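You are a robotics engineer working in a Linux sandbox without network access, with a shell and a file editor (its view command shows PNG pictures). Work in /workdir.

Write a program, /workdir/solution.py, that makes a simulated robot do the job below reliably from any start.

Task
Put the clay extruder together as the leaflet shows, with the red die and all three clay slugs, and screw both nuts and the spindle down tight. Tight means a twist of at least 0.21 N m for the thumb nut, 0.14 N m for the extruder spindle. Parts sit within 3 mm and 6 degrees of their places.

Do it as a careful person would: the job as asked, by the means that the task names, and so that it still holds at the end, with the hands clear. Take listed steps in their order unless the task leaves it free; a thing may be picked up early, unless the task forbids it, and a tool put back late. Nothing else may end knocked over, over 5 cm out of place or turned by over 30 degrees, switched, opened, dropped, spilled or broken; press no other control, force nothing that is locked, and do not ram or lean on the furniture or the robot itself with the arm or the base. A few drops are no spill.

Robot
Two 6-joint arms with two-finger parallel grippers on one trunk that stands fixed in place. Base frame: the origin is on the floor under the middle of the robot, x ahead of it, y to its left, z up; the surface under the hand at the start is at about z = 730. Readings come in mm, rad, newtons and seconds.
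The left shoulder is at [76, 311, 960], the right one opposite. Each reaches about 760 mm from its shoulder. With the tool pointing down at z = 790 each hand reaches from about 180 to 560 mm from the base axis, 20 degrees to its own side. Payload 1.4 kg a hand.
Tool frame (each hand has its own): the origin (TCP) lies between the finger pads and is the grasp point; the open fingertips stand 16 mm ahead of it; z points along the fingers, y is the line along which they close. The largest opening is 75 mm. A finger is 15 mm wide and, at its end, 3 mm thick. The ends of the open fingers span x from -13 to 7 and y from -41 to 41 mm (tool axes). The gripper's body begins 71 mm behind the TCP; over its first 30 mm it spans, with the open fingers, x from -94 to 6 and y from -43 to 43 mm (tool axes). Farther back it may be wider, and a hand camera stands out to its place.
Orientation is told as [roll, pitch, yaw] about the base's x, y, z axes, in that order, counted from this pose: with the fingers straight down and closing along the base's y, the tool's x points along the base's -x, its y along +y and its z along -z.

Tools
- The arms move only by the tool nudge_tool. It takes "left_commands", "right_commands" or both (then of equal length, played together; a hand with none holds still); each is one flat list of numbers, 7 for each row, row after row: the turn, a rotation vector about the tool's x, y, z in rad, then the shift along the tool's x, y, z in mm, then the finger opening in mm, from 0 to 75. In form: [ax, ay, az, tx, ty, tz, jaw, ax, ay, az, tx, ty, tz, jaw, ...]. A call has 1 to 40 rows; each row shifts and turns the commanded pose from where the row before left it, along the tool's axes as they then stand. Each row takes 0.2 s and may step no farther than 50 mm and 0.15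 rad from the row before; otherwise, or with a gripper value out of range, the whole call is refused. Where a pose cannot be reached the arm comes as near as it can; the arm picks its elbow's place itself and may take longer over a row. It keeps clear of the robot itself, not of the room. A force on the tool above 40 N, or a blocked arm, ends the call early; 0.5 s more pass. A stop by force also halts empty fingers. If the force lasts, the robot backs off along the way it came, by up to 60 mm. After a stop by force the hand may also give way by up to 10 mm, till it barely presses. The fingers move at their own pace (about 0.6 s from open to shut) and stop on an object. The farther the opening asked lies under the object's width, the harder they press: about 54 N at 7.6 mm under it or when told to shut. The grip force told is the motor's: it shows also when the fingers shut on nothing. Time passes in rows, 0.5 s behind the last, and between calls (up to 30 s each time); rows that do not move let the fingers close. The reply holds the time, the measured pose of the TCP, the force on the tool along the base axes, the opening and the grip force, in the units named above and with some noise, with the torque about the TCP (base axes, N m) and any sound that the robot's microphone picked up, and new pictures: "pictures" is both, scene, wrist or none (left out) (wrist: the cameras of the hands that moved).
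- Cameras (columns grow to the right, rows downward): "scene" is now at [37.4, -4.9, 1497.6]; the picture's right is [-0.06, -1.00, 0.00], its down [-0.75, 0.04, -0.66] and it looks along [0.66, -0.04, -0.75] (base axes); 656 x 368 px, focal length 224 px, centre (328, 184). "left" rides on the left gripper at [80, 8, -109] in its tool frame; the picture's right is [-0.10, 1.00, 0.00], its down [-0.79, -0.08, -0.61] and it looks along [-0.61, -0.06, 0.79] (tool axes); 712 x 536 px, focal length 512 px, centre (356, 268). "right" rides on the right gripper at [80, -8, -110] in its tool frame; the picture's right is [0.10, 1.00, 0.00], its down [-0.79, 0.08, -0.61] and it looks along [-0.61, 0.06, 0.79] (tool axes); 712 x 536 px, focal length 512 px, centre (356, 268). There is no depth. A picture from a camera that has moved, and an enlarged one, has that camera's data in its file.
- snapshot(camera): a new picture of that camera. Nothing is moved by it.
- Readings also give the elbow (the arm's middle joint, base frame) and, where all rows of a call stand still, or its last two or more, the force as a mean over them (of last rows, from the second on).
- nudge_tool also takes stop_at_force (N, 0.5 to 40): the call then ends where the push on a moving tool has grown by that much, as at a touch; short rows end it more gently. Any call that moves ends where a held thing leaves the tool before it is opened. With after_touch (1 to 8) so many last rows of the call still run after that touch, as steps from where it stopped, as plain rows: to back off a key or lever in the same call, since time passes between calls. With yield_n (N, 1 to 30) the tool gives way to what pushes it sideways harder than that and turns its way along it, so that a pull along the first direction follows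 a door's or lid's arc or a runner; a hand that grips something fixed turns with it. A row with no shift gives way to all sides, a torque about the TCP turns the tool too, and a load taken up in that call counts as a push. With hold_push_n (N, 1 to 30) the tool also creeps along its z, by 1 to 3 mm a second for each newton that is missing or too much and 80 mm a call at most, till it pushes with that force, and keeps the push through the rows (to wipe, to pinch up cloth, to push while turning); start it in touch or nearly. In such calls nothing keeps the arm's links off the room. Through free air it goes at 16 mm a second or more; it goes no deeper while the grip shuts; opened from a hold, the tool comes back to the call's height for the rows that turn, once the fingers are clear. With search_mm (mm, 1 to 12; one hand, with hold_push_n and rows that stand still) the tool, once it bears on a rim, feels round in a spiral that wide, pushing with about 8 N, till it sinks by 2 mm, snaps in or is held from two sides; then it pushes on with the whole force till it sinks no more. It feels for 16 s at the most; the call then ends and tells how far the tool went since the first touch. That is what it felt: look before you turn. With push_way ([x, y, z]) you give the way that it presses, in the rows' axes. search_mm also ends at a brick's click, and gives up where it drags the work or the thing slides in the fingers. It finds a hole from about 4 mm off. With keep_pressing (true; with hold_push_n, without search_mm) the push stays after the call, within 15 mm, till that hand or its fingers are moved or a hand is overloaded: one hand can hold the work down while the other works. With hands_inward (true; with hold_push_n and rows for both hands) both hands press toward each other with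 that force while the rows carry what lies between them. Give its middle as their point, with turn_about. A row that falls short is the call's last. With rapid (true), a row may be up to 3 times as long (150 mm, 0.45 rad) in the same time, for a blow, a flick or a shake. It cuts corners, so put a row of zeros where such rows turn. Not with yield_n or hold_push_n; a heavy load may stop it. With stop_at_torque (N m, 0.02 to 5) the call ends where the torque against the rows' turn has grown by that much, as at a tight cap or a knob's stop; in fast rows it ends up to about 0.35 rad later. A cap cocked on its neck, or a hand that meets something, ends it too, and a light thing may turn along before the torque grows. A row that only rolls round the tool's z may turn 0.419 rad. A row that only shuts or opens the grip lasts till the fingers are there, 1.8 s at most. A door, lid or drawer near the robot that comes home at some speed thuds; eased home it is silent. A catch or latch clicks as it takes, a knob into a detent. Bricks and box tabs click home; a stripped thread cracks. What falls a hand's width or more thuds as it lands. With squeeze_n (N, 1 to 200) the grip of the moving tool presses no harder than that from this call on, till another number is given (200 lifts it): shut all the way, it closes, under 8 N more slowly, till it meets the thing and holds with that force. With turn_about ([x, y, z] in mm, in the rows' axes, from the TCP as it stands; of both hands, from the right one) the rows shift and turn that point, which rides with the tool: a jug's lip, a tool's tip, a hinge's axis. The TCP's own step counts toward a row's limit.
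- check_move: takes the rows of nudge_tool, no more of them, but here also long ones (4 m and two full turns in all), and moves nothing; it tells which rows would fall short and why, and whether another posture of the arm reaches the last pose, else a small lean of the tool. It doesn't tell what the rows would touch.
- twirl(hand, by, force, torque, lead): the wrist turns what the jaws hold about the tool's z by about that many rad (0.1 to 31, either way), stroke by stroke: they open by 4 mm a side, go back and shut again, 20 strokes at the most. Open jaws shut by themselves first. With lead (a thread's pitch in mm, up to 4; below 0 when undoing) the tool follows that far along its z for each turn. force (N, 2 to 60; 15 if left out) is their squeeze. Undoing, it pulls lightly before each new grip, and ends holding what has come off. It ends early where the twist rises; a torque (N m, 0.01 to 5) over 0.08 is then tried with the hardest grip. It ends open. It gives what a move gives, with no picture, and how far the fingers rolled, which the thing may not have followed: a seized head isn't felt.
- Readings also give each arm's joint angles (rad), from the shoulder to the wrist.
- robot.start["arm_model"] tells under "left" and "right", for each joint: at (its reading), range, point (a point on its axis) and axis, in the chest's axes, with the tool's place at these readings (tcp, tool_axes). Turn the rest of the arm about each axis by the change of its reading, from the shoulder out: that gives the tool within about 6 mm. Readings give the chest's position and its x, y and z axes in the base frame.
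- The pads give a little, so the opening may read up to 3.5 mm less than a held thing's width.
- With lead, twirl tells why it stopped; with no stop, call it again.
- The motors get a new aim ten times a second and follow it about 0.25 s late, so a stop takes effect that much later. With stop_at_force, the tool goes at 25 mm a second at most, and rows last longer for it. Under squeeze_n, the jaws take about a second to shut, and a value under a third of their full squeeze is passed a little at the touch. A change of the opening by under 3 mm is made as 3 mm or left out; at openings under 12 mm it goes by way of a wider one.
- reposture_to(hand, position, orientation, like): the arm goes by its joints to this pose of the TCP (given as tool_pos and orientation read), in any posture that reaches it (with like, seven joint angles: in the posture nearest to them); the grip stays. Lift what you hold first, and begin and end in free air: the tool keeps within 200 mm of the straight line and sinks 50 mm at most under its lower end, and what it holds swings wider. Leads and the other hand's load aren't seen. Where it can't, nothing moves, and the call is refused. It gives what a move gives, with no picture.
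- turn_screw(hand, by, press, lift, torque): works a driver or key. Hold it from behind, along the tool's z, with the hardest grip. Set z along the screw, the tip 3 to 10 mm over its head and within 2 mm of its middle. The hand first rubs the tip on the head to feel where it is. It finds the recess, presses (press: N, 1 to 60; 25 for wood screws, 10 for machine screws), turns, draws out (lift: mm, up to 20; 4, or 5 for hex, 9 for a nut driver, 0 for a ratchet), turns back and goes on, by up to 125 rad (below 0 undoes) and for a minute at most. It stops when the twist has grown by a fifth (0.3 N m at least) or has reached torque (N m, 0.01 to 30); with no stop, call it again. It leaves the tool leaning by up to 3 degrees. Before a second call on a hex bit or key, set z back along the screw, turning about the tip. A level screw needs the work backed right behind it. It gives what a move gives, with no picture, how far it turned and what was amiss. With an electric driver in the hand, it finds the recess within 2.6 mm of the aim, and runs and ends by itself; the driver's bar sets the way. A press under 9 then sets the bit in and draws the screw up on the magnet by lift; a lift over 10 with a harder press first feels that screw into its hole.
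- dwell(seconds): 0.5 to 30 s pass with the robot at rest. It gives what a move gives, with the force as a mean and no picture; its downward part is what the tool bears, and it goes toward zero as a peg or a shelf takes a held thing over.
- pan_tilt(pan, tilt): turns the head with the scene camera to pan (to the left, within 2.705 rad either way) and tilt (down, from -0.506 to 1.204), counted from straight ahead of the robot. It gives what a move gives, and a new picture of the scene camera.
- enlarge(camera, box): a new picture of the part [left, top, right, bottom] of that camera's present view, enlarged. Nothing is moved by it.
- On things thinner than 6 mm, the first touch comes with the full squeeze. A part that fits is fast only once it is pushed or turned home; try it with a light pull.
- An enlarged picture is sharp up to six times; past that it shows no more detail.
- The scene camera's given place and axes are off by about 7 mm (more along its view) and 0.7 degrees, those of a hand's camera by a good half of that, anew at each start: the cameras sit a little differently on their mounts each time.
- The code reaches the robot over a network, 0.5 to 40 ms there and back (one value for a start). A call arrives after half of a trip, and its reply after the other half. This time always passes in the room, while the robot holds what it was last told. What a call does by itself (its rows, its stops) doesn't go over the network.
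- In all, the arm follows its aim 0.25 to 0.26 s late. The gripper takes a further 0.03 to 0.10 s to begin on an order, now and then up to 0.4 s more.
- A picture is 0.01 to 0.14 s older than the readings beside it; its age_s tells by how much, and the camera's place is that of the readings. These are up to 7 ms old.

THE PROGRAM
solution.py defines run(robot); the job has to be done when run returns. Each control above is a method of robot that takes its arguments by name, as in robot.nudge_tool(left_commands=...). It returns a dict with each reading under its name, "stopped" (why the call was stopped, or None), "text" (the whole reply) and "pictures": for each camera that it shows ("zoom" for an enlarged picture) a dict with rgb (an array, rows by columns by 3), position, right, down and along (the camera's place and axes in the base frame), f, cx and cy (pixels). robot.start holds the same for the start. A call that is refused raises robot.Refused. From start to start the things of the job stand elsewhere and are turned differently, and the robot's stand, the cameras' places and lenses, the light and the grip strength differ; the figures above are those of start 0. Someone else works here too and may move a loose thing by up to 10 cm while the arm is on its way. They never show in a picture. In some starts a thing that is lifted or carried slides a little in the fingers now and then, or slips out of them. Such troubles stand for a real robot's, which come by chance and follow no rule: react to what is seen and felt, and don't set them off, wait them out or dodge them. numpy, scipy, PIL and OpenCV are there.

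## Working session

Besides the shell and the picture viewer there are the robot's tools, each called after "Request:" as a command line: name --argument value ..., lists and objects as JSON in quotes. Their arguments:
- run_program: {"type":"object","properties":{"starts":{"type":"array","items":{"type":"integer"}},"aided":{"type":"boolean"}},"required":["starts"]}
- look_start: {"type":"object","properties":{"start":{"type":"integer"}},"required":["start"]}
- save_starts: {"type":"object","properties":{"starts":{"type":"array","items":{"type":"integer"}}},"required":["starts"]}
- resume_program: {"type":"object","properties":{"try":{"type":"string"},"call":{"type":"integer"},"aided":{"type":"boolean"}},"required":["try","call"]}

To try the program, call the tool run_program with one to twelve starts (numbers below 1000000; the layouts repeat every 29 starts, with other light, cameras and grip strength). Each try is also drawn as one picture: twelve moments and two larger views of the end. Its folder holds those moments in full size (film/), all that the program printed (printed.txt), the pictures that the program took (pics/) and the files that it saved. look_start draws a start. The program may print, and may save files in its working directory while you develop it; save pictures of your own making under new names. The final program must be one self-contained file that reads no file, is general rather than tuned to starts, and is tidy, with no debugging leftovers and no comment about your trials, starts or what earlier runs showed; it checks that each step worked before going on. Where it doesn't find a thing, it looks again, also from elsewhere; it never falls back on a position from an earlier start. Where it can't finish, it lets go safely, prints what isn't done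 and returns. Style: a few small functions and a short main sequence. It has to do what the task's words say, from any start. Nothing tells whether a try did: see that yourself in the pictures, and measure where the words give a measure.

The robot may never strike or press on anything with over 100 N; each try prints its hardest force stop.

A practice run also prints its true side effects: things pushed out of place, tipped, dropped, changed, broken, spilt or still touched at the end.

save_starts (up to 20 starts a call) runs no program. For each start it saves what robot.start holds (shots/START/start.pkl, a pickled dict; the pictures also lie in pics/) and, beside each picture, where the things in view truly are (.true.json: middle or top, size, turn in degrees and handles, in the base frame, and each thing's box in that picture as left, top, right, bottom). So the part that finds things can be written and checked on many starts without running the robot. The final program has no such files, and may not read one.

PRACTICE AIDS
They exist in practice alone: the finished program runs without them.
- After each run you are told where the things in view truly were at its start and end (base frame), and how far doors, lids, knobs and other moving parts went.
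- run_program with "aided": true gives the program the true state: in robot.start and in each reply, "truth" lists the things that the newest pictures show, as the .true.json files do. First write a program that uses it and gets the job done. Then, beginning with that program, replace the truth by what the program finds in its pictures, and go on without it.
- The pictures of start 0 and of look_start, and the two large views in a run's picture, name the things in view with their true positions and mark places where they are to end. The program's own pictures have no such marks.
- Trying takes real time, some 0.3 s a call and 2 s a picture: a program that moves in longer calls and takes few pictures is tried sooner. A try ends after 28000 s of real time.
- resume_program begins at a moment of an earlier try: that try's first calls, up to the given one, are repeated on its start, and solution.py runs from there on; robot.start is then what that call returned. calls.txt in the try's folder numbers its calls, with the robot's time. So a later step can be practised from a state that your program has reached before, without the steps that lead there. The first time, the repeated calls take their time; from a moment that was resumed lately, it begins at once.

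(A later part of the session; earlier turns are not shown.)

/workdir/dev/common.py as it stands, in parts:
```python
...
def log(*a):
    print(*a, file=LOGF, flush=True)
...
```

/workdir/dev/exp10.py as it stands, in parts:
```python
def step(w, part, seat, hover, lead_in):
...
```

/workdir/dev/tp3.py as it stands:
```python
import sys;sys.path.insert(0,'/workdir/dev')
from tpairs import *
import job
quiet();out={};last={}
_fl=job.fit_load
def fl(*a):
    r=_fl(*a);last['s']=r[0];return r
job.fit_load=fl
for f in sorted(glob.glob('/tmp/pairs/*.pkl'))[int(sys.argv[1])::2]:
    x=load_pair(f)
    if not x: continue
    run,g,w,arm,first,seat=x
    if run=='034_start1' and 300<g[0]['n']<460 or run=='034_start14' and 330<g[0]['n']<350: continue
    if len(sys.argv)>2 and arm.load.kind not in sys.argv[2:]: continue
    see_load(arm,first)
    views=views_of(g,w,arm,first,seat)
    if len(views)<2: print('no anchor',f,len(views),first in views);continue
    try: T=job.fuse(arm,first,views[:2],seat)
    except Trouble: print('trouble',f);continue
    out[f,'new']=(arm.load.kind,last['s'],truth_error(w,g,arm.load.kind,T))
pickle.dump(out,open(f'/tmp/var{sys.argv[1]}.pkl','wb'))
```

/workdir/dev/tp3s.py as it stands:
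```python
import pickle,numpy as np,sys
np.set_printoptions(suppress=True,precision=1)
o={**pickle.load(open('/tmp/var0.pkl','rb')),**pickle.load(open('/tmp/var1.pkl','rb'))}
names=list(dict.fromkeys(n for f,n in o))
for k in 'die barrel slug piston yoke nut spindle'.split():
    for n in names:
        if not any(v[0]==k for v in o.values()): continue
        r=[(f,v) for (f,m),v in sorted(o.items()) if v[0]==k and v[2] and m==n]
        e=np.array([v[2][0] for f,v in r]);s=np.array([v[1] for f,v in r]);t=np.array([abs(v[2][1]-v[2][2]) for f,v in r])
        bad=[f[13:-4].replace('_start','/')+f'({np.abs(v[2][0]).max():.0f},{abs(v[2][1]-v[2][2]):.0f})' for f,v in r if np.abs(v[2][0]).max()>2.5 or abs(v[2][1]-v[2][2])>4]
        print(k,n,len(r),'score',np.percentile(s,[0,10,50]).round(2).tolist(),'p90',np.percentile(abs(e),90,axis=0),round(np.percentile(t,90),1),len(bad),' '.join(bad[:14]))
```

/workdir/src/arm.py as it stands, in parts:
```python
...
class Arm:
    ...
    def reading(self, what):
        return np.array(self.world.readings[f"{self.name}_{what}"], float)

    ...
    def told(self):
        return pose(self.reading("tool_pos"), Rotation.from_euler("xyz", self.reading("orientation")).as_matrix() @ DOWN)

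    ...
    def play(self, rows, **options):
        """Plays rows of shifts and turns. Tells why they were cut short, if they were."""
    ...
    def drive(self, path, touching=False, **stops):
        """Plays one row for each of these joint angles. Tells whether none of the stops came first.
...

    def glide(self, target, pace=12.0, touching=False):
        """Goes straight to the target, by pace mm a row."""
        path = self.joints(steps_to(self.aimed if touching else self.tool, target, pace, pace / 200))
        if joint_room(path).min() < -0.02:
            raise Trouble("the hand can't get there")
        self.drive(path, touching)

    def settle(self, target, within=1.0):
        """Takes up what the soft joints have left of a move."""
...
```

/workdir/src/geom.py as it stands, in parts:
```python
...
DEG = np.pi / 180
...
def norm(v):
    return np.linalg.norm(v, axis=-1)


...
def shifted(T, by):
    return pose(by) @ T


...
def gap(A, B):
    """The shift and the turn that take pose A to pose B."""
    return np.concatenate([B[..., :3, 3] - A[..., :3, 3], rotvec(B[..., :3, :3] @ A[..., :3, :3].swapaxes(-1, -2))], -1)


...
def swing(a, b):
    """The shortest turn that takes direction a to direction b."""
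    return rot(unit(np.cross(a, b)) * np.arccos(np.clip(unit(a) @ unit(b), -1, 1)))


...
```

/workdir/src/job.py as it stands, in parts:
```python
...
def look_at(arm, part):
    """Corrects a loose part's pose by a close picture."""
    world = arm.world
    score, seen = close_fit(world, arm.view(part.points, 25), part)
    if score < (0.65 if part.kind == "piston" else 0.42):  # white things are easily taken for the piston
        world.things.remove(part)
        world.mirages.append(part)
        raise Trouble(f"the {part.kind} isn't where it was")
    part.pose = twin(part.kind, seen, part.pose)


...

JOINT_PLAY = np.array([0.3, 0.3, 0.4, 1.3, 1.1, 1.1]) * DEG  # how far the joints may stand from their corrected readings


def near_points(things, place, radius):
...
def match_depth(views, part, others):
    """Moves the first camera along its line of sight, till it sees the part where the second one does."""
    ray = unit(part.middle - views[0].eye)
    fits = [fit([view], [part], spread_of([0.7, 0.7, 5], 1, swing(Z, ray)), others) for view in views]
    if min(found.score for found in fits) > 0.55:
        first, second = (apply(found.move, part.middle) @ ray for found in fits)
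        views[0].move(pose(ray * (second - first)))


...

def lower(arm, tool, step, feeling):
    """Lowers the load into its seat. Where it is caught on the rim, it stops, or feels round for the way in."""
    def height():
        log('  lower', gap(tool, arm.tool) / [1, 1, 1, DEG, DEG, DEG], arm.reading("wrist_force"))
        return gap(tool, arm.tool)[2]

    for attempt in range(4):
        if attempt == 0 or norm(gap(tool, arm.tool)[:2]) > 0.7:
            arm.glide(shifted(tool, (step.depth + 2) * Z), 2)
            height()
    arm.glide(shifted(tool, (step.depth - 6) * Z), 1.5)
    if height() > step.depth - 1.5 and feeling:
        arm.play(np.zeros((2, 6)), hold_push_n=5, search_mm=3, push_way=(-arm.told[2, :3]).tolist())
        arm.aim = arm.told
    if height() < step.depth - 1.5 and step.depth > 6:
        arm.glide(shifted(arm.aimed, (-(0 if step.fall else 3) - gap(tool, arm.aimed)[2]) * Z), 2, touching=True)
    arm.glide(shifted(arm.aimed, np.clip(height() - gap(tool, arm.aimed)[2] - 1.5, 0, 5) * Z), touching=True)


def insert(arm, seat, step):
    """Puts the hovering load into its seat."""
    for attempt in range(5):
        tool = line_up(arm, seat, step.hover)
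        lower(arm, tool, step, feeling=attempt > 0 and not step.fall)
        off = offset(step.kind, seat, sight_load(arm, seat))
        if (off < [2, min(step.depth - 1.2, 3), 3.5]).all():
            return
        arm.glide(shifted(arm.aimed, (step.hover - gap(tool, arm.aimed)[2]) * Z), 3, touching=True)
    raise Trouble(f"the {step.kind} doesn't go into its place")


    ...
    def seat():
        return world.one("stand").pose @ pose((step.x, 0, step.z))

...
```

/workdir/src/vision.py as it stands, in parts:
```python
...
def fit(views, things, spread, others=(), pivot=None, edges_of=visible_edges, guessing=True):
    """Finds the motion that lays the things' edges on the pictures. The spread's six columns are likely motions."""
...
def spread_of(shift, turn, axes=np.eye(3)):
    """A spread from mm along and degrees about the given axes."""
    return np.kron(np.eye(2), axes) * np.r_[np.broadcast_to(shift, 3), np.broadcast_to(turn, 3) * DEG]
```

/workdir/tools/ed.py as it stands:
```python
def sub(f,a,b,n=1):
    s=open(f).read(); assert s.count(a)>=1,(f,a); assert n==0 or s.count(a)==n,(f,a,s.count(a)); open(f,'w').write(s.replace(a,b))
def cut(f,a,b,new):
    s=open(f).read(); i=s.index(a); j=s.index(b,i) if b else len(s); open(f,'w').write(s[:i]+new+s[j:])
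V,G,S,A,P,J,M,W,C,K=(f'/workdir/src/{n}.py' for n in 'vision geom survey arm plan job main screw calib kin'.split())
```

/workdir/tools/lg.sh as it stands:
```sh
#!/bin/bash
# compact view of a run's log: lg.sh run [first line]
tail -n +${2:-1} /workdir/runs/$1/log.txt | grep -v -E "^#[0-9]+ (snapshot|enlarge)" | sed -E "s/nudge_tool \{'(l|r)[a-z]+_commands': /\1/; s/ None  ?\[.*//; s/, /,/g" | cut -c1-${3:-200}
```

View /tmp/m.png

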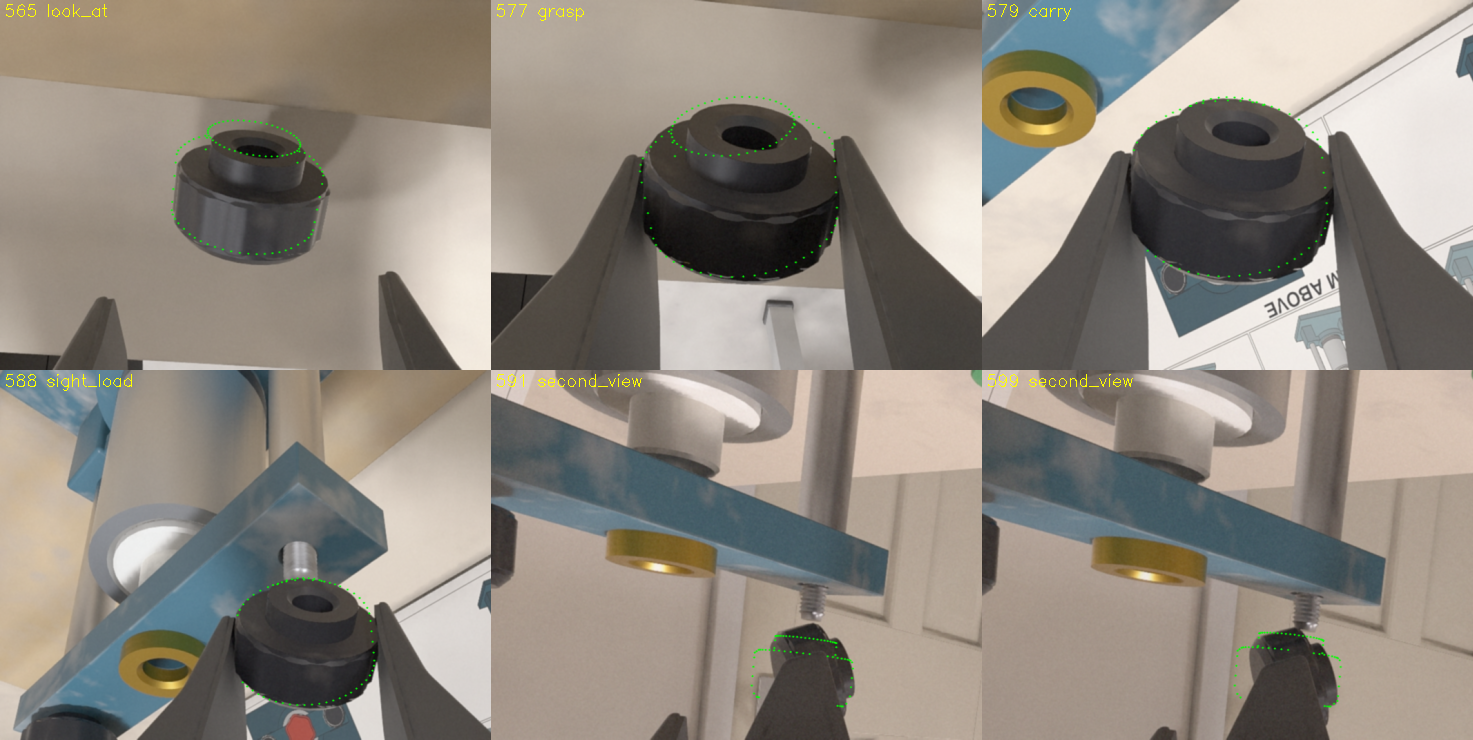

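```bash
cd /workdir; f(){ n=$(grep -n "$2" runs/035_start$1/log.txt | head -1 | cut -d: -f1); echo "== $1 $2"; tools/lg.sh 035_start$1 $((n-$3)) 180 | grep -v follow | sed "/$2/q"; }; f 47 "isn't where it was" 22; f 47 "can't get there" 62;  f 32 "can't be put there" 50
```

```text
== 47 isn't where it was
  seed piston [672. 144. 758.] 0.03 [703.57 164.52 741.54] 0
  seed piston [692.  76. 758.] 0.08 [712.51  75.89 751.23] 48
  seed piston [680. 120. 758.] 0.01 [716.92 114.11 741.51] 0
  seed piston [684. 100. 758.] 0.08 [705.67  85.86 751.06] 46
  seed piston [696.  56. 758.] 0.05 [711.19  67.95 751.27] 49
  seed piston [704.  32. 758.] 0.01 [733.37  40.95 741.51] 0
  seen barrel [452.9 373.1 777.3] tilt 81 TRUE d[-53.1 -29.9   5.3] tilt 0 shift [-0.99 -4.05 -4.4 ] [55.18 86.9 ] moved []
FETCH barrel [452.9 373.1 777.3] tilt 81 TRUE d[-53.1 -29.9   5.3] tilt 0 left 0.7 55.0 pitch -50 roll 0 False
#124 l1} t=227.3 [414.0,398.4,845.1] F[0.4,-0.9,0.7] M[0.03,0.02,0.04] o=68.9 g=0.1
#125 l6} t=229.1 [401.5,378.5,836.2] F[-0.3,0.1,-0.5] M[-0.01,-0.03,-0.01] o=68.9 g=0.1
  close barrel -0.18,0.17,80 -0.16,0.52,90 -0.08,0.32,14 -0.15,0.17,80 -0.34,0.22,97 -0.09,0.28,24 -0.35,0.27,83 -0.25,0.20,78 -0.05,0.32,95 -0.20,0.28,1
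TROUBLE the barrel isn't where it was
== 47 can't get there
#422 l1} t=604.0 [467.3,-4.4,962.5] F[3.4,-0.6,-3.7] M[-0.01,-0.02,-0.04] o=29.7 g=39.9
  load 0.93 [-0.01  0.    0.01 -0.01  0.    0.01]
  anchor left 0.77 [ 3.98  1.22  2.32 -0.11 -0.31  0.99] [0.12 0.23 1.63]
  watch 241 0 1.75 66 [-241.35  -18.95    2.86]
  anchor right 0.68 [-0.64  0.38 -0.58 -0.06  0.16  0.6 ] [0.06 0.09 0.24]
  load2 0.85 [ 0.55 -0.05 -0.09  0.42  0.52 -0.54] OFF [ 0.34 29.19  1.08] TRUE [ 1.  -0.  29.9] yaw -89.0 tilt 0 stand ([465.0,-10.0,834.0],90.0,0)
#425 l2} t=607.2 [465.4,-3.8,958.2] F[1.7,-1.1,-3.2] M[0.05,0.01,-0.01] o=29.7 g=40.3
  lower [-1.15  0.4  24.78 -0.04  0.2   0.  ] [ 1.7 -1.1 -3.2]
#426 l1} t=608.1 [467.7,-4.1,960.0] F[3.6,-1.3,-4.1] M[-0.02,0.06,-0.01] o=29.7 g=40.0
  lower [ 1.17  0.11 26.54 -0.14 -0.26  0.3 ] [ 3.6 -1.3 -4.1]
#427 l1} t=608.8 [466.9,-3.4,959.5] F[1.0,-0.3,-4.2] M[0.01,0.01,-0.02] o=29.7 g=40.3
  lower [ 0.35  0.8  26.08  0.08  0.06  0.18] [ 1.  -0.3 -4.2]
#428 l1} t=609.6 [466.5,-3.9,960.0] F[-2.1,0.6,-4.7] M[0.02,0.01,0.03] o=29.7 g=40.3
  lower [-0.04  0.29 26.57  0.14 -0.25 -0.34] [-2.1  0.6 -4.7]
#429 l6} t=611.3 [465.8,-6.1,954.3] F[0.2,0.0,-0.3] M[-0.09,0.03,0.03] o=29.7 g=40.3
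  lower [-0.7  -1.85 20.84 -0.73  0.37 -0.15] [ 0.2  0.  -0.3]
  lower [-0.7  -1.85 20.84 -0.73  0.37 -0.15] [ 0.2  0.  -0.3]
#430 l11} t=614.1 [464.9,-6.1,945.3] F[-1.7,9.7,13.8] M[0.07,0.15,0.04] o=29.7 g=39.8
  lower [-1.61 -1.79 11.84 -2.36  0.75 -0.28] [-1.7  9.7 13.8]
#431 l1} t=614.8 [464.9,-5.8,945.6] F[-2.5,7.1,5.9] M[-0.06,0.07,-0.07] o=29.7 g=40.0
  load 0.96 [-0.79  0.    0.46  0.   -5.29 -0.23]
  anchor left 0.87 [ 0.64 -0.61 -0.65 -0.43 -0.36  0.05] [0.22 0.38 1.51]
  watch 208 0 1.76 81 [-239.    -15.86   19.22]
  anchor right 0.68 [-0.6   0.11 -0.62 -0.15  0.14  0.62] [0.06 0.09 0.26]
  load2 0.89 [ 0.08 -0.01 -0.13  0.09  0.07 -0.08] OFF [ 1.4  16.37  7.65] TRUE [ 2.   1.  16.9] yaw -88.0 tilt 8 stand ([465.0,-10.0,834.0],90.0,0)
#434 l10} t=619.7 [467.3,-2.3,953.2] F[1.2,-3.7,-14.8] M[0.1,-0.02,-0.09] o=29.7 g=39.9
  load 0.96 [-0.51  0.03  1.34  0.03 -5.35  0.09]
  anchor left 0.0 [0. 0. 0. 0. 0. 0.] [2.88 5.14 7.  ]
  watch 219 0 1.75 81 [-241.6   -19.46   12.45]
  anchor right 0.67 [-0.55  0.65 -0.56 -0.08  0.22  0.46] [0.06 0.09 0.25]
  watch 214 91 1.52 60 [  -8.41 -235.7   -83.5 ]
#437 r33} t=630.9 [459.7,-113.9,886.1] F[0.7,-0.7,-0.5] M[-0.01,-0.01,0.01] o=75.0 g=0.0
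  anchor right 0.94 [ 1.16 -1.39 -0.54  0.13 -0.05 -0.75] [0.1  0.16 0.57]
  load2 0.8 [ 1.65 -4.59  3.7  -0.26  1.11 -0.75] OFF [ 0.48 18.59  9.01] TRUE [ 1.   2.  20.9] yaw -89.0 tilt 10 stand ([465.0,-10.0,834.0],91.0,0)
#439 l8} t=635.0 [466.1,-1.6,963.3] F[-3.4,-1.9,-21.9] M[0.05,-0.05,-0.04] o=29.7 g=40.1
  load 0.96 [ -1.35  -0.12   3.41   0.52 -14.41   0.19]
  anchor left 0.82 [ 6.27  0.63  3.46  0.   -1.21  0.74] [0.18 0.33 2.05]
  watch 185 97 1.51 60 [-274.96  -64.65  118.21]
#441 r22} t=643.6 [321.6,-48.1,990.4] F[-0.5,-0.5,-0.1] M[0.02,-0.01,0.02] o=75.0 g=0.0
  anchor right 0.69 [ 2.65  1.64  0.36 -0.17 -0.02  2.71] [0.07 0.09 0.3 ]
  load2 0.71 [-2.03  0.6  -1.41  0.    0.53  0.24] OFF [ 2.71 28.58 13.59] TRUE [-2.   3.  28.9] yaw -91.0 tilt 14 stand ([467.0,-8.0,834.0],92.0,0)
#443 l12} t=648.7 [468.2,-17.4,985.5] F[-2.1,1.7,-5.4] M[-0.01,0.01,-0.03] o=25.2 g=40.4
  load 0.96 [ 2.81 -0.03  5.08 -0.63 -1.9  -0.86]
  anchor left 0.0 [0. 0. 0. 0. 0. 0.] [3.27 5.63 7.8 ]
  watch 158 0 1.69 81 [-276.42  -49.85  102.92]
  anchor right 0.65 [ 1.82  1.62  0.14 -0.14 -0.17  1.92] [0.06 0.09 0.27]
  watch 161 114 1.57 60 [ -23.09 -221.64  -94.87]
#446 r23} t=660.2 [456.2,-114.3,903.4] F[-2.3,0.2,-0.1] M[0.0,-0.02,0.02] o=75.0 g=0.0
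  anchor right 0.74 [ 3.12  0.71 -1.29  0.08 -0.1   0.95] [0.1  0.11 0.6 ]
  load2 0.87 [-0.78 -5.26  1.52  0.54  0.86  0.48] OFF [ 9.94 44.41  6.27] TRUE [ 3.  -9.  43.9] yaw -89.0 tilt 7 stand ([467.0,-8.0,834.0],92.0,0)
TROUBLE the hand can't get there
== 32 can't be put there
#353 r1} t=450.2 [274.6,-428.5,998.9] F[0.5,-0.8,0.8] M[0.03,0.01,-0.01] o=75.0 g=0.1
#354 r22} t=455.2 [477.9,-104.7,817.5] F[1.0,-0.1,-0.6] M[0.0,-0.01,-0.02] o=75.0 g=0.0
  close yoke 0.55,0.89,2
  inspected yoke [573.4 -49.7 752.3] tilt 2 TRUE d[ 2.4 -6.7  0.3] tilt 0
  relay 0.35804967459872217 0.9660556304093053
FETCH yoke [573.4 -49.7 752.3] tilt 2 TRUE d[ 2.4 -6.7  0.3] tilt 0 right 0.97 55.0 pitch 55 roll 0 [541.34 -86.82 741.63]
#356 r1} t=456.9 [477.9,-104.8,817.5] F[-0.2,-0.5,-0.7] M[-0.01,0.0,0.03] o=44.0 g=0.1
#357 r8} t=459.3 [520.6,-53.7,809.3] F[-0.2,0.4,1.5] M[-0.03,0.03,0.01] o=44.0 g=0.1
  close yoke 0.55,0.94,0
  seen yoke [570.9 -51.8 752.2] tilt 0 TRUE d[-0.1 -8.8  0.2] tilt 0 shift [-2.42 -2.07 -0.07] [3.27 1.49] moved []
#366 r4} t=462.2 [551.3,-40.0,787.8] F[-2.1,-0.7,1.6] M[-0.02,-0.03,-0.04] o=44.0 g=0.0
#367 r4} t=463.6 [563.0,-38.8,781.0] F[-1.2,-1.0,0.1] M[0.01,-0.02,0.02] o=44.0 g=0.0
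#368 r1} t=464.3 [560.1,-38.4,778.9] F[1.2,0.3,-0.4] M[-0.02,-0.02,0.01] o=44.0 g=0.0
#369 r1} t=465.0 [561.0,-38.7,780.2] F[0.9,0.5,-1.2] M[-0.01,-0.01,0.0] o=44.0 g=0.1
  miss [0.03 0.54 0.48]
#370 r1,'squeeze_n': 40} t=466.2 [562.1,-38.0,782.6] F[2.5,2.2,0.2] M[-0.02,-0.04,0.0] o=25.5 g=39.5
#371 r6} t=467.9 [550.4,-44.1,797.2] F[-0.1,0.0,-4.3] M[-0.01,-0.01,-0.01] o=25.5 g=39.9
  load 0.42 [-5.29  0.47 -5.93  0.2   5.04 -0.03]
  held yoke [556.9 -57.9 774.7] tilt 9 TRUE d[-0.1 -8.9  9.7] tilt 3
TROUBLE the yoke can't be put there with this grip
```

```bash
cd /workdir; for r in 42 47 38; do echo == $r; grep -E "load2|  part " runs/035_start$r/log.txt | sed -E 's/.*stand \(//' | uniq -c | head; done; grep -n -E "load2|  part |CHECKPOINT|lower|STROKE" runs/035_start42/log.txt | grep -B14 -A6 -m1 -vE "CHECKPOINT|lower|STROKE|stand \(\[[0-9]+0.0, -?[0-9]+.0, 834.0\], -?[0-9]+.0, 0\)xxx" | head -1
```

```text
== 42
     40 [565.0, -21.0, 834.0], -12.0, 0)
      4 [566.0, -20.0, 834.0], -12.0, 0)
      1 [560.0, -24.0, 834.0], -18.0, 0)
== 47
     22 [465.0, -10.0, 834.0], 90.0, 0)
      1 [465.0, -10.0, 834.0], 91.0, 0)
     11 [467.0, -8.0, 834.0], 92.0, 0)
     10 [468.0, -8.0, 834.0], 92.0, 0)
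== 38
      2 [517.0, 12.0, 834.0], -94.0, 0)
     22 [517.0, 12.0, 834.0], -93.0, 0)
      2 [517.0, 12.0, 834.0], -94.0, 0)
      4 [518.0, 12.0, 834.0], -94.0, 0)
      1 [518.0, 6.0, 837.0], -94.0, 3)
     11 [518.0, 10.0, 834.0], -94.0, 0)
      2 [519.0, 10.0, 834.0], -94.0, 0)
      1 [518.0, 10.0, 834.0], -94.0, 0)
119:CHECKPOINT red die 48 60
```

```bash
cd /workdir; tools/lg.sh 035_start42 1 170 | tail -62 | grep -v -E "follow|errors|anchor|seed" | sed -E 's/TRUE.*stand//' | head -48; echo; n=$(grep -n "837.0" runs/035_start38/log.txt | head -1 | cut -d: -f1); tools/lg.sh 035_start38 $((n-28)) 170 | grep -v -E "follow|seed|watch" | head -34
```

```text
#1040 l1,'squeeze_n': 22} t=1479.7 [557.7,-24.3,995.6] F[0.3,1.6,-1.1] M[-0.03,-0.06,0.0] o=45.3 g=18.8
#1041 l16,'stop_at_torque': 0.2} t=1483.4 [571.2,-16.0,990.1] F[-2.5,-0.5,0.1] M[0.0,0.01,0.02] o=45.3 g=19.0
#1042 l1} t=1484.3 [570.4,-16.0,990.6] F[-0.1,0.0,0.5] M[0.04,-0.04,0.02] o=58.2 g=0.1
  STROKE 15 True 119.99999999999996
#1043 l16} t=1488.1 [557.0,-23.3,995.6] F[-1.1,3.2,0.0] M[-0.01,-0.02,-0.02] o=58.2 g=0.1
  knob 0.58 [-0.65 -1.15 -0.05  0.02 -0.09 12.05] 158.4  ([565.0,-20.0,834.0],-12.0,0)
#1045 l1} t=1489.2 [557.0,-24.3,996.8] F[-1.3,2.3,-0.1] M[0.04,0.0,-0.04] o=58.2 g=0.0
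#1046 l1,'squeeze_n': 22} t=1490.5 [557.7,-24.0,995.8] F[0.4,0.1,0.5] M[0.18,-0.02,0.0] o=45.3 g=20.9
#1047 l16,'stop_at_torque': 0.2} t=1494.4 [571.3,-15.7,990.0] F[-2.1,0.5,0.7] M[0.14,0.01,0.02] o=45.3 g=20.8
#1048 l1} t=1495.3 [571.3,-15.9,990.6] F[-1.7,0.0,0.3] M[0.02,0.0,0.0] o=58.2 g=0.0
  STROKE 16 True 119.99999999999996
#1049 l16} t=1499.0 [557.2,-23.6,995.4] F[-1.9,3.2,0.1] M[-0.01,-0.02,-0.02] o=58.2 g=0.1
  knob 0.7 [-1.08 -0.89 -0.43  0.2  -0.02 12.67] 157.7  ([565.0,-20.0,834.0],-12.0,0)
#1051 l1} t=1500.2 [557.5,-24.9,996.1] F[-2.1,1.3,-0.8] M[0.0,-0.01,-0.03] o=58.2 g=0.0
#1052 l1,'squeeze_n': 22} t=1501.7 [557.9,-24.0,994.7] F[-0.1,1.6,0.8] M[-0.01,-0.07,0.02] o=45.0 g=20.7
#1053 l16,'stop_at_torque': 0.2} t=1505.4 [571.2,-16.4,989.2] F[-3.3,1.4,0.1] M[-0.11,-0.16,0.22] o=45.0 g=19.9
#1054 l1} t=1506.1 [570.2,-16.9,989.8] F[0.7,-0.4,-0.6] M[0.05,0.03,-0.01] o=57.9 g=0.0
  STROKE 17 True 119.99999999999996
#1055 l16} t=1509.8 [557.1,-24.9,994.8] F[-1.4,2.3,0.8] M[0.01,-0.07,-0.01] o=57.9 g=0.1
  knob 0.55 [-0.23 -1.22  0.27 -0.37  0.09 14.95] 156.9  ([565.0,-20.0,834.0],-12.0,0)
#1057 l1} t=1510.9 [557.9,-23.7,993.7] F[1.1,-2.1,-0.1] M[0.04,0.01,0.03] o=57.9 g=0.0
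#1058 l1,'squeeze_n': 22} t=1512.2 [557.8,-23.9,994.3] F[-0.4,1.9,-0.3] M[0.03,-0.03,0.03] o=45.0 g=20.2
#1059 l16,'stop_at_torque': 0.2} t=1513.5 [558.5,-21.2,991.6] F[-2.9,3.3,0.2] M[-0.09,-0.01,-0.27] o=45.0 g=19.1 stopped in row 3 (left hand): the torque grew by the amou
#1060 l1} t=1514.4 [558.2,-21.2,992.4] F[0.0,1.0,0.0] M[0.02,-0.03,-0.02] o=57.9 g=0.1
  STROKE 18 False 15.999999999999972
#1061 l3} t=1515.5 [557.3,-23.5,996.0] F[-1.2,3.1,-1.5] M[0.01,-0.01,-0.02] o=57.9 g=0.1
  knob 0.61 [ 0.88 -0.64 -0.09  0.23 -0.86  3.7 ] 156.9  ([565.0,-20.0,834.0],-12.0,0)
#1063 l1} t=1516.7 [557.7,-24.0,995.5] F[-1.2,2.4,-0.5] M[-0.02,0.0,0.01] o=57.9 g=0.1
#1064 l1,'squeeze_n': 200} t=1518.1 [558.0,-24.2,995.2] F[-1.2,0.7,-0.6] M[-0.26,0.02,0.0] o=44.7 g=53.3
#1065 l31,'stop_at_torque': 0.3} t=1519.0 [557.4,-23.2,994.8] F[-2.0,2.0,-0.9] M[-0.03,-0.12,-0.19] o=44.7 g=53.9 stopped in row 2 (left hand): the torque grew by the amo
#1066 l1} t=1519.9 [557.9,-22.6,995.7] F[0.4,-2.2,0.3] M[-0.01,0.0,0.0] o=57.6 g=0.1
  STROKE 19 False 0.0
#1067 l1} t=1520.6 [558.0,-23.2,997.5] F[-1.1,1.3,-0.1] M[0.0,-0.01,-0.03] o=57.6 g=0.1
  knob 0.59 [ 0.24 -0.19  0.56  0.17 -0.54  3.43] 156.9  ([563.0,-22.0,834.0],-14.0,0)
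#1069 l1} t=1521.7 [557.0,-23.5,995.0] F[-0.3,1.3,-0.9] M[-0.03,-0.03,-0.01] o=57.6 g=0.0
#1070 l1,'squeeze_n': 200} t=1523.1 [557.7,-24.4,995.0] F[-0.9,0.7,-0.1] M[-0.01,0.01,-0.13] o=44.7 g=53.9
#1071 l31,'stop_at_torque': 0.3} t=1524.1 [555.8,-24.1,994.5] F[-5.3,2.4,-1.7] M[-0.15,-0.19,-0.21] o=44.7 g=53.6 stopped in row 3 (left hand): the torque grew by the amo
#1072 l1} t=1525.4 [555.8,-24.4,995.0] F[-0.3,1.1,0.2] M[-0.02,0.01,0.01] o=57.6 g=0.1
  STROKE 20 False 3.99999999999998
#1073 l3} t=1526.6 [559.2,-19.2,992.6] F[0.3,-1.9,0.3] M[0.03,0.05,0.01] o=57.6 g=0.0
#1074 l10} t=1529.1 [507.0,-26.4,1003.1] F[0.6,-1.1,-0.8] M[-0.01,-0.01,-0.01] o=57.6 g=0.1
#1076 r1} t=1530.1 [273.7,-426.6,997.1] F[-0.3,0.5,0.2] M[-0.04,0.05,-0.03] o=75.0 g=0.1
  watch 95 10 1.57 60 [ -19.27 -214.18  -53.21]
#1077 r21} t=1536.0 [559.6,-100.7,895.0] F[-1.5,-0.1,0.9] M[-0.02,0.0,0.01] o=75.0 g=0.0
  watch 91 58 1.11 40 [-277.16 -202.33   76.62]
#1079 r21} t=1542.6 [413.0,-153.6,973.2] F[-0.1,-0.2,0.5] M[0.0,-0.01,0.02] o=75.0 g=0.1
  part 0.54 OFF [0.72 0.46 0.85]  ([560.0,-24.0,834.0],-18.0,0)
#1081 l29} t=1550.0 [263.9,428.3,1000.3] F[-0.9,-0.4,-0.3] M[0.02,-0.03,0.0] o=57.6 g=0.0

  lower [ 1.36  4.62 12.81  2.34 -0.12  0.15] [-2.   1.1 16.5]
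#656 r12} t=893.0 [517.2,-39.9,936.4] F[-0.5,5.4,19.6] M[0.05,0.05,-0.04] o=28.8 g=29.4
  lower [ 1.53  6.13  4.69  2.85 -0.94  0.31] [-0.5  5.4 19.6]
  lower [ 1.53  6.13  4.69  2.85 -0.94  0.31] [-0.5  5.4 19.6]
  lower [ 1.53  6.13  4.69  2.85 -0.94  0.31] [-0.5  5.4 19.6]
#657 r1} t=893.7 [516.7,-39.4,937.1] F[-2.3,5.3,14.8] M[0.22,0.04,0.0] o=28.8 g=30.1
  load 0.84 [ -1.64  -0.06  -6.61   0.01 -37.76   0.02]
  anchor right 0.79 [ 0.86 -5.35 -5.44 -1.46  0.83 -0.63] [0.06 0.1  0.22]
  anchor left 0.81 [ 0.89 -0.53  0.28 -0.19 -0.22 -0.12] [0.08 0.15 0.73]
  load2 0.72 [ 0.25 -0.02 -0.62  0.02 -0.97  0.09] OFF [ 8.42 -2.15 35.8 ] TRUE [ 1.9 14.9 -3.9] yaw 134.0 tilt 36 stand ([518.0,12.0,834.0],-94.0,0)
#660 r3} t=898.7 [517.2,-40.0,938.5] F[-3.3,5.7,12.0] M[0.2,0.04,0.03] o=28.8 g=29.5
  load 0.84 [ 0.11 -0.   -0.21  0.01 -0.18  0.04]
  anchor right 0.78 [ 1.11 -5.86 -4.22 -1.33  0.8  -0.47] [0.06 0.1  0.21]
  anchor left 0.8 [ 1.02 -0.94  0.31 -0.18 -0.27 -0.12] [0.07 0.15 0.72]
  load2 0.73 [ 0.16 -0.02 -0.44  0.   -0.99  0.  ] OFF [ 7.84 -2.05 37.86] TRUE [ 2.9 13.9 -3.9] yaw 135.0 tilt 38 stand ([518.0,12.0,834.0],-94.0,0)
#663 r34} t=909.5 [513.1,-71.5,932.6] F[1.4,11.4,7.7] M[0.04,-0.2,-0.06] o=28.8 g=29.0
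  load 0.83 [ 3.29 -0.14 -0.2  -0.02  5.48 -0.09]
  anchor right 0.55 [ 1.95 -7.04 -4.05 -1.35  1.06 -0.71] [0.1  0.13 0.32]
  anchor left 0.61 [-2.61 -2.61  5.64  0.32 -1.32 -1.68] [0.07 0.15 0.68]
  load2 0.64 [ 0.22 -0.04 -0.12 -0.05  0.79 -0.17] OFF [ 6.98 -7.94  1.5 ] TRUE [-0.1 -4.1 -5.9] yaw 130.0 tilt 3 stand ([518.0,6.0,837.0],-94.0,3)
#666 r5} t=914.5 [514.2,-63.2,936.3] F[2.8,12.5,2.1] M[0.21,-0.19,0.02] o=28.8 g=29.1
  load 0.84 [ 0.35 -0.02  0.1  -0.02  1.61 -0.06]
  anchor right 0.77 [ 1.71 -8.61 -0.35 -0.46  0.65 -0.71] [0.08 0.1  0.24]
  anchor left 0.77 [ 0.21 -2.86  0.47 -0.01 -0.33 -0.1 ] [0.06 0.11 0.51]
  load2 0.77 [ 0.05 -0.05  0.16 -0.05  0.83 -0.19] OFF [ 1.84 -3.77  1.62] TRUE [-0.1 -0.1 -3.9] yaw 130.0 tilt 0 stand ([518.0,10.0,834.0],-94.0,0)
#669 r4} t=919.4 [514.5,-62.1,937.3] F[2.0,8.4,1.6] M[-0.03,-0.24,0.06] o=28.8 g=29.1
  lower [-0.59 -0.21 -2.21 -2.04  0.06  0.09] [2.  8.4 1.6]
#670 r5} t=921.0 [514.4,-62.6,936.5] F[-1.1,9.4,0.9] M[0.03,-0.28,-0.01] o=28.8 g=29.1
  lower [-0.56 -0.68 -3.1  -0.56  0.25 -0.25] [-1.1  9.4  0.9]
  lower [-0.56 -0.68 -3.1  -0.56  0.25 -0.25] [-1.1  9.4  0.9]
  lower [-0.56 -0.68 -3.1  -0.56  0.25 -0.25] [-1.1  9.4  0.9]
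#671 r1} t=921.7 [514.4,-62.7,936.6] F[-1.1,9.8,0.7] M[0.03,-0.16,0.04] o=28.8 g=28.7
  load 0.85 [-0.08 -0.01  0.3  -0.02 -0.41 -0.07]
  anchor right 0.75 [ 1.95 -7.9   0.2  -0.31  0.58 -0.61] [0.08 0.1  0.25]
```

```bash
cd /workdir; cat > /tmp/low.py <<'E'
import re,glob,numpy as np,collections
np.set_printoptions(suppress=True,precision=1,linewidth=220)
def arr(s): return np.array(s.split(),float)
D={'red':4,'barrel':10,'slug':8,'piston':8,'yoke':24,'nut':2.5,'spindle':11}
out=collections.defaultdict(list)
for f in sorted(glob.glob('runs/035_*/log.txt')):
    kind=None;seq=[];before=None
    for l in open(f):
        if l.startswith('CHECKPOINT'):
            k=[w for w in l.split() if w in D]
            if k: kind=k[0]
        if m:=re.match(r'  lower \[(.*?)\] \[(.*?)\]',l): seq.append(np.r_[arr(m[1]),arr(m[2])])
        if m:=re.match(r'  load2.*OFF \[(.*?)\]',l):
            if seq: out[kind].append((f[14:-8],before,seq,arr(m[1])))
            seq=[];before=arr(m[1])
for k,v in out.items():
    d=D[k];ok=[x for x in v if (x[3]<[2,min(d-1.2,3),3.5]).all()]
    print('==',k,len(v),len(ok))
    a=np.array([[len(s)-3,s[-4][2]-d-2,np.hypot(*s[-4][:2]),s[-3][2]-d+6,np.hypot(*s[-3][:2]),s[-3][8]-s[-4][8],s[-1][2],np.hypot(*s[-1][:2]),s[-1][8]] for _,_,s,_ in ok])
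    print('n1 lag1 lat1 lag2 lat2 dF2 h3 lat3 F3');print(np.percentile(a,[0,50,90,100],axis=0))
    for x in v:
        if not any(x is o for o in ok): s=x[2];print('  ',x[0],x[1],s[-4][[0,1,2,8]],s[-3][[0,1,2,8]],s[-1][[0,1,2,8]],x[3])
E
python /tmp/low.py
```

```text
== red 12 12
n1 lag1 lat1 lag2 lat2 dF2 h3 lat3 F3
[[ 1.  -1.8  0.1  1.6  0.2  0.2 -0.4  0.2  0. ]
 [ 1.5 -0.5  0.4  2.2  0.8  2.7  0.2  0.8  2.4]
 [ 2.9  0.8  0.6  2.9  1.1  5.6  0.9  1.1  4.4]
 [ 4.   0.9  0.7  3.4  1.8  6.1  1.4  1.8  4.7]]
== barrel 15 12
n1 lag1 lat1 lag2 lat2 dF2 h3 lat3 F3
[[ 1.  -1.   0.2 -1.2  0.1 -1.2 -1.5  0.4 -0.8]
 [ 1.5 -0.4  0.4  0.8  0.8  0.4 -0.3  1.3  2.2]
 [ 3.   0.7  0.6  2.5  1.1  1.6  0.5  1.6  4. ]
 [ 4.   1.9  0.7  3.3  1.1  1.6  2.4  2.4  4.2]]
   31 [ 1.3 14.6  0.8] [ 0.6  0.1 13.9 -1.7] [ 2.  -0.4  7.3  1.1] [ 4.7 -2.   5.3  2.4] [1.4 3.5 4. ]
   42 [ 1.8 13.3  0.5] [ 0.5  0.3 14.8 -1.3] [-0.4  0.3  3.7 -3.6] [ 0.3  0.7 -1.4  1.6] [ 2.5 -0.8  0.3]
   42 [ 0.6 14.9  0.4] [-0.5  0.3 11.5 -3.5] [ 0.2  0.3  4.  -2.1] [ 0.9 -0.2 -0.9 -0.3] [ 2.5 -0.5  0.3]
== slug 39 36
n1 lag1 lat1 lag2 lat2 dF2 h3 lat3 F3
[[ 1.  -1.5  0.2 -0.6  0.1 -1.2 -1.1  0.2 -1. ]
 [ 2.   0.   0.5  0.8  0.7  0.5  0.6  0.6 -0.2]
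 [ 3.   1.1  0.7  2.1  1.4  1.5  1.9  1.2  0.5]
 [ 4.   2.4  1.3  2.7  1.6  2.1  3.1  1.6  0.6]]
   40 [ 0.3 15.7  1.5] [0.1 0.1 8.6 1.5] [ 1.7 -0.2  4.7  2.1] [ 2.1 -0.2  4.   2.3] [4.2 3.8 3.7]
   42 [ 0.8 14.7  0.5] [-0.4 -0.3  9.7 -0.1] [ 0.7  0.3 -0.4  0.7] [ 0.1 -0.2 -1.4  0.3] [ 2.  -2.3  0.5]
   42 [ 0.6 15.7  0.1] [ 1.  -0.3 10.5  0. ] [-0.2 -0.   0.7 -0.1] [-0.6 -0.5 -1.   0.5] [5.  6.5 1.4]
== piston 14 12
n1 lag1 lat1 lag2 lat2 dF2 h3 lat3 F3
[[ 1.  -1.7  0.2 -0.5  0.1 -1.3 -1.5  0.1  0.6]
 [ 1.  -0.2  0.5  0.8  0.6 -0.2 -0.5  0.8  2.8]
 [ 2.9  1.2  0.6  2.5  1.1  1.4  0.1  1.5  4.8]
 [ 3.   1.7  0.7  3.2  1.2  4.3  0.3  2.3  4.9]]
   29 [ 1.1 16.2  0.7] [ 0.1 -0.1  9.6  1.6] [-0.6  0.1  1.  -0.4] [ 1.6 -1.8 -0.1  2.2] [ 3.4 -0.6  2. ]
   38 [ 1.3 17.2  0.2] [-0.2 -0.4  9.8  0. ] [1.  0.9 5.5 1.5] [3.3 2.  4.3 2.8] [3.  4.2 2.3]
== yoke 15 12
n1 lag1 lat1 lag2 lat2 dF2 h3 lat3 F3
[[ 1.  -1.4  0.1 -0.8  0.3 -1.2 -2.   0.4 -4. ]
 [ 1.  -0.2  0.6  1.3  1.   0.2 -0.4  1.3  1. ]
 [ 3.8  1.6  0.6  4.1  1.4  0.8 -0.2  1.8  3.1]
 [ 4.   2.9  1.   4.9  2.   4.7  0.3  2.3  4.5]]
   31 [ 1.8 29.5  1.6] [ 0.2 -0.2 25.2 -2.8] [-0.5  2.2 23.2  2.7] [-0.5  2.2 23.2  2.7] [ 2.7 23.8  0.4]
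   35 [ 1.7 26.7  1.1] [ 0.6 -0.3 25.9 -4.6] [ 2.5  0.2 24.   0.3] [ 2.5  0.2 24.   0.3] [ 3.6 24.5  0.5]
   47 [ 0.3 29.2  1.1] [-0.   0.3 26.6 -4.7] [-0.7 -1.9 20.8 -0.3] [-1.6 -1.8 11.8 13.8] [ 1.4 16.4  7.7]
== nut 31 23
n1 lag1 lat1 lag2 lat2 dF2 h3 lat3 F3
[[ 1.  -6.7  0.2  0.4  0.1 -0.7 -3.1  0.1 -0.3]
 [ 1.  -0.4  0.6  2.9  0.7  5.  -0.6  0.7  4.5]
 [ 3.   1.5  0.7  4.3  1.8  8.2  0.8  1.8  7. ]
 [ 4.   1.8  1.   5.   2.   9.8  1.5  2.  10. ]]
   32 [ 2.3 25.6  0.2] [ 0.3 -0.  16.1 12.5] [ 0.6  4.6 13.3 22.8] [ 0.6  4.6 13.3 22.8] [12.7  0.1  3.5]
   38 [ 1.9 24.3  0.6] [ 1.4  4.6 12.8 16.5] [ 1.5  6.1  4.7 19.6] [ 1.5  6.1  4.7 19.6] [ 8.4 -2.1 35.8]
   43 [1.3 8.5 1. ] [ 0.9 -0.9  5.6  9.4] [ 1.6 -1.2  3.8 17.8] [ 1.6 -1.2  3.8 17.8] [4.9 6.3 3.2]
   43 [2.1 9.5 0.8] [-0.5  0.   6.4  6.2] [ 0.4 -0.8  4.  14.8] [-0.1  0.5  5.1  7.6] [0.8 6.3 1.8]
   43 [2.6 8.3 0.1] [0.1 0.6 6.4 4. ] [ 0.8 -0.2  4.  13. ] [2.5 1.4 4.6 8.3] [3.  6.8 2.5]
   43 [2.9 6.5 1.3] [-0.4  0.9  5.  10.6] [-1.2  0.8  2.8 16.6] [1.4 4.8 4.2 5.1] [2.8 5.8 1.9]
   43 [ 2.6 10.7  1. ] [ 1.5 -0.7  5.4  1.9] [ 1.9 -2.4  2.8 10. ] [ 3.8 -1.7  3.4  6. ] [6.6 3.1 1. ]
   47 [2.4 6.2 0.3] [ 0.3 -0.   3.2  2.2] [ 0.1 -0.5  1.4  8.1] [ 0.1 -0.5  1.4  8.1] [2.5 2.7 1.2]
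== spindle 13 11
n1 lag1 lat1 lag2 lat2 dF2 h3 lat3 F3
[[ 1.  -2.4  0.1  0.3  0.  -1.  -0.9  0.3 -0.2]
 [ 2.  -0.1  0.4  0.9  0.8  0.5 -0.4  0.7  1.9]
 [ 3.   0.4  0.6  2.5  1.1  1.8  0.2  1.2  3.4]
 [ 4.   0.9  1.1  2.9  1.1  1.9  1.1  1.3  3.5]]
   38 [ 0.8 17.6  0.6] [-0.5  0.2 14.  -0.1] [0.8 1.4 7.8 0.7] [1.9 2.9 6.  1.9] [6.5 8.1 6.3]
   38 [ 1.9 18.4  1.7] [-0.  -0.4 13.7 -1. ] [ 0.8  1.   6.8 -1. ] [ 1.1  0.2 -0.6  0.6] [3.6 0.6 2.9]
```

```bash
cd /workdir; cat > /tmp/cl.py <<'E'
import re,glob,numpy as np,collections
np.set_printoptions(suppress=True,precision=2,linewidth=220)
out=collections.defaultdict(list)
for f in sorted(glob.glob('runs/03[345]_*/log.txt')):
    c=None
    for l in open(f):
        if l.startswith('  close'):
            w=l.split();c=max(tuple(map(float,x.split(','))) for x in w[2:])
        if m:=re.match(r'  (seen|inspected) (\w+) \[.*?\] tilt (\d+) TRUE d\[(.*?)\] tilt (\d+)',l):
            d=np.linalg.norm(np.array(m[4].split(),float));out[m[2]].append((f[5:-8],c,d,int(m[3]),int(m[5])))
for k,v in out.items():
    good=[x for x in v if x[2]<14 and abs(x[3]-x[4])<15]
    print(k,len(v),'merit',np.percentile([x[1][0] for x in good],[0,5,50]),'score',np.percentile([x[1][1] for x in good],[0,5,50]))
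    for x in v:
        if x not in good: print('    ',x[0],x[1],round(x[2]),x[3:])
E
python /tmp/cl.py
```

```text
Traceback (most recent call last):
  File "/tmp/cl.py", line 8, in <module>
    w=l.split();c=max(tuple(map(float,x.split(','))) for x in w[2:])
                  ~~~^^^^^^^^^^^^^^^^^^^^^^^^^^^^^^^^^^^^^^^^^^^^^^^
  File "/tmp/cl.py", line 8, in <genexpr>
    w=l.split();c=max(tuple(map(float,x.split(','))) for x in w[2:])
                      ~~~~~^^^^^^^^^^^^^^^^^^^^^^^^^
ValueError: could not convert string to float: '[(np.float64(0.64)'
```

```bash
cd /workdir; sed -i "s/03\[345\]/03[45]/; s/if l.startswith('  close'):/if l.startswith('  close') and 'np.' not in l:/" /tmp/cl.py; python /tmp/cl.py
```

```text
die 25 merit [0.51 0.52 0.67] score [0.95 0.96 0.98]
     034_start11 (0.66, 0.99, 22.0) 15 (21, 21)
     034_start15 (0.67, 0.97, 1.0) 75 (0, 0)
     034_start5 (0.68, 0.99, 17.0) 88 (17, 0)
barrel 26 merit [0.33 0.34 0.41] score [0.86 0.88 0.94]
     034_start11 (0.43, 0.91, 1.0) 15 (1, 0)
     035_start47 (0.08, 0.46, 11.0) 59 (11, 0)
     035_start47 (0.14, 0.56, 81.0) 61 (81, 0)
slug 77 merit [0.44 0.5  0.6 ] score [0.84 0.88 0.94]
     034_start11 (0.64, 0.95, 1.0) 15 (1, 0)
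     035_start35 (0.12, 0.44, 14.0) 54 (14, 0)
yoke 32 merit [0.45 0.54 0.57] score [0.89 0.9  0.96]
nut 56 merit [0.32 0.35 0.45] score [0.68 0.72 0.81]
     034_start1 (0.37, 0.76, 46.0) 121 (46, 0)
     034_start24 (0.52, 0.89, 19.0) 379 (19, 0)
     035_start1 (0.4, 0.79, 47.0) 285 (47, 0)
     035_start47 (0.4, 0.77, 19.0) 198 (19, 0)
     035_start47 (0.43, 0.81, 19.0) 196 (19, 0)
piston 27 merit [0.45 0.49 0.55] score [0.79 0.83 0.9 ]
     034_start18 (0.23, 0.57, 23.0) 256 (23, 0)
     034_start18 (0.19, 0.52, 21.0) 257 (21, 0)
     034_start18 (0.28, 0.6, 9.0) 261 (9, 0)
     034_start18 (0.27, 0.59, 7.0) 265 (7, 0)
     034_start18 (0.18, 0.52, 31.0) 271 (30, 0)
     034_start18 (0.23, 0.57, 26.0) 269 (26, 0)
     034_start18 (0.17, 0.51, 20.0) 271 (20, 0)
     034_start7 (0.14, 0.47, 45.0) 223 (45, 36)
spindle 15 merit [0.3  0.31 0.39] score [0.67 0.68 0.77]
```

```bash
cd /workdir; export OMP_NUM_THREADS=1; PYTHONPATH=tools python - <<'E'
from ed import *
sub(J,'''    fits = [fit([view], [part], spread_of([0.7, 0.7, 5], 1, swing(Z, ray)), others) for view in views]
''','''    fits = [fit([view], [part], spread_of([0.7, 0.7, depth], 1, swing(Z, ray)), others) for view, depth in zip(views, (2, 5))]
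''')
sub(J,'''    if score < (0.65 if part.kind == "piston" else 0.42):  # white things are easily taken for the piston
''','''    if score < (0.5 if part.kind in ("nut", "spindle") else 0.65):  # their grooves blur the outline
''')
sub(A,'''    def glide(self, target, pace=12.0, touching=False):
        """Goes straight to the target, by pace mm a row."""''','''    def glide(self, target, pace=12.0, touching=False, **stops):
        """Goes straight to the target, by pace mm a row. Tells whether none of the stops came first."""''')
sub(A,'''        self.drive(path, touching)

    def settle''','''        return self.drive(path, touching, **stops)

    def settle''')
cut(J,'def lower(','def insert(','''def lower(arm, tool, step, feeling):
    """Lowers the load into its seat. Where it is caught on the rim, it stops, or feels round for the way in."""
    def height():
        log('  lower', gap(tool, arm.tool) / [1, 1, 1, DEG, DEG, DEG], arm.reading("wrist_force"))
        return gap(tool, arm.tool)[2]

    def aim_at(level, pace):
        """Changes the height of the hand's aim, and leaves the hand free to follow the seat's walls."""
        return arm.glide(shifted(arm.aimed, (level - gap(tool, arm.aimed)[2]) * Z), pace, touching=True, stop_at_force=PUSH)

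    for _ in range(4):
        if not arm.glide(shifted(tool, (step.depth + 2) * Z), 2, stop_at_force=PUSH):
            return
        height()
        if norm(gap(tool, arm.tool)[:2]) < 0.7:
            break
    arm.glide(shifted(tool, (step.depth - 6) * Z), 1.5, stop_at_force=PUSH)
    if height() > step.depth - 1.5 and feeling:
        arm.play(np.zeros((2, 6)), hold_push_n=5, search_mm=3, push_way=(-arm.told[2, :3]).tolist())
        arm.aim = arm.told
    if height() < step.depth - 1.5 and step.depth > 6:
        aim_at(0 if step.fall else -3, 2)
    aim_at(max(height() - 1.5, gap(tool, arm.aimed)[2]), 12)


''')
sub(J,'''# how far the joints may stand from their corrected readings
''','''# how far the joints may stand from their corrected readings
PUSH = 9.0  # N at which a part counts as caught
''')
E
sed -n '/^def lower/,/^def mount/p' src/job.py; rm -f /tmp/pairs/033*; ls /tmp/pairs | wc -l; (time python dev/tp3.py 0 nut piston die spindle > /tmp/o0 & python dev/tp3.py 1 nut piston die spindle > /tmp/o1; wait); cat /tmp/o0 /tmp/o1 | cut -c1-100; python dev/tp3s.py
```

```text
def lower(arm, tool, step, feeling):
    """Lowers the load into its seat. Where it is caught on the rim, it stops, or feels round for the way in."""
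    def height():
        log('  lower', gap(tool, arm.tool) / [1, 1, 1, DEG, DEG, DEG], arm.reading("wrist_force"))
        return gap(tool, arm.tool)[2]

    def aim_at(level, pace):
        """Changes the height of the hand's aim, and leaves the hand free to follow the seat's walls."""
        return arm.glide(shifted(arm.aimed, (level - gap(tool, arm.aimed)[2]) * Z), pace, touching=True, stop_at_force=PUSH)

    for _ in range(4):
        if not arm.glide(shifted(tool, (step.depth + 2) * Z), 2, stop_at_force=PUSH):
            return
        height()
        if norm(gap(tool, arm.tool)[:2]) < 0.7:
            break
    arm.glide(shifted(tool, (step.depth - 6) * Z), 1.5, stop_at_force=PUSH)
    if height() > step.depth - 1.5 and feeling:
        arm.play(np.zeros((2, 6)), hold_push_n=5, search_mm=3, push_way=(-arm.told[2, :3]).tolist())
        arm.aim = arm.told
    if height() < step.depth - 1.5 and step.depth > 6:
        aim_at(0 if step.fall else -3, 2)
    aim_at(max(height() - 1.5, gap(tool, arm.aimed)[2]), 12)


def insert(arm, seat, step):
    """Puts the hovering load into its seat."""
    for attempt in range(5):
        tool = line_up(arm, seat, step.hover)
        lower(arm, tool, step, feeling=attempt > 0 and not step.fall)
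        off = offset(step.kind, seat, sight_load(arm, seat))
        if (off < [2, min(step.depth - 1.2, 3), 3.5]).all():
            return
        arm.glide(shifted(arm.aimed, (step.hover - gap(tool, arm.aimed)[2]) * Z), 3, touching=True)
    raise Trouble(f"the {step.kind} doesn't go into its place")


def mount(world, step):
632
no anchor /tmp/pairs/034_start24_0981.pkl 1 False
no anchor /tmp/pairs/034_start5_0794.pkl 1 False
die new 51 score [0.74, 0.84, 0.9] p90 [0.4 0.6 0.6] 0.8 0 
piston new 45 score [0.58, 0.7, 0.83] p90 [0.9 1.  0.6] 0.7 0 
nut new 138 score [0.51, 0.58, 0.74] p90 [1.6 1.8 1.9] 65.3 30 4/15_0670(2,5) 4/15_0678(2,6) 4/15_0681(2,5) 4/15_0723(3,4) 4/15_0726(1,7) 5/32_0646(12,4) 5/32_0650(9,2) 5/32_0653(5,2) 5/38_0664(3,1) 5/43_0588(2,67) 5/43_0598(3,65) 5/43_0601(2,67) 5/43_0604(2,70) 5/43_0607(2,69)
spindle new 51 score [0.52, 0.59, 0.68] p90 [1.4 1.2 1. ] 1.2 1 5/38_0810(3,3)
real	5m6.699s
user	4m55.031s
sys	0m7.343s
```

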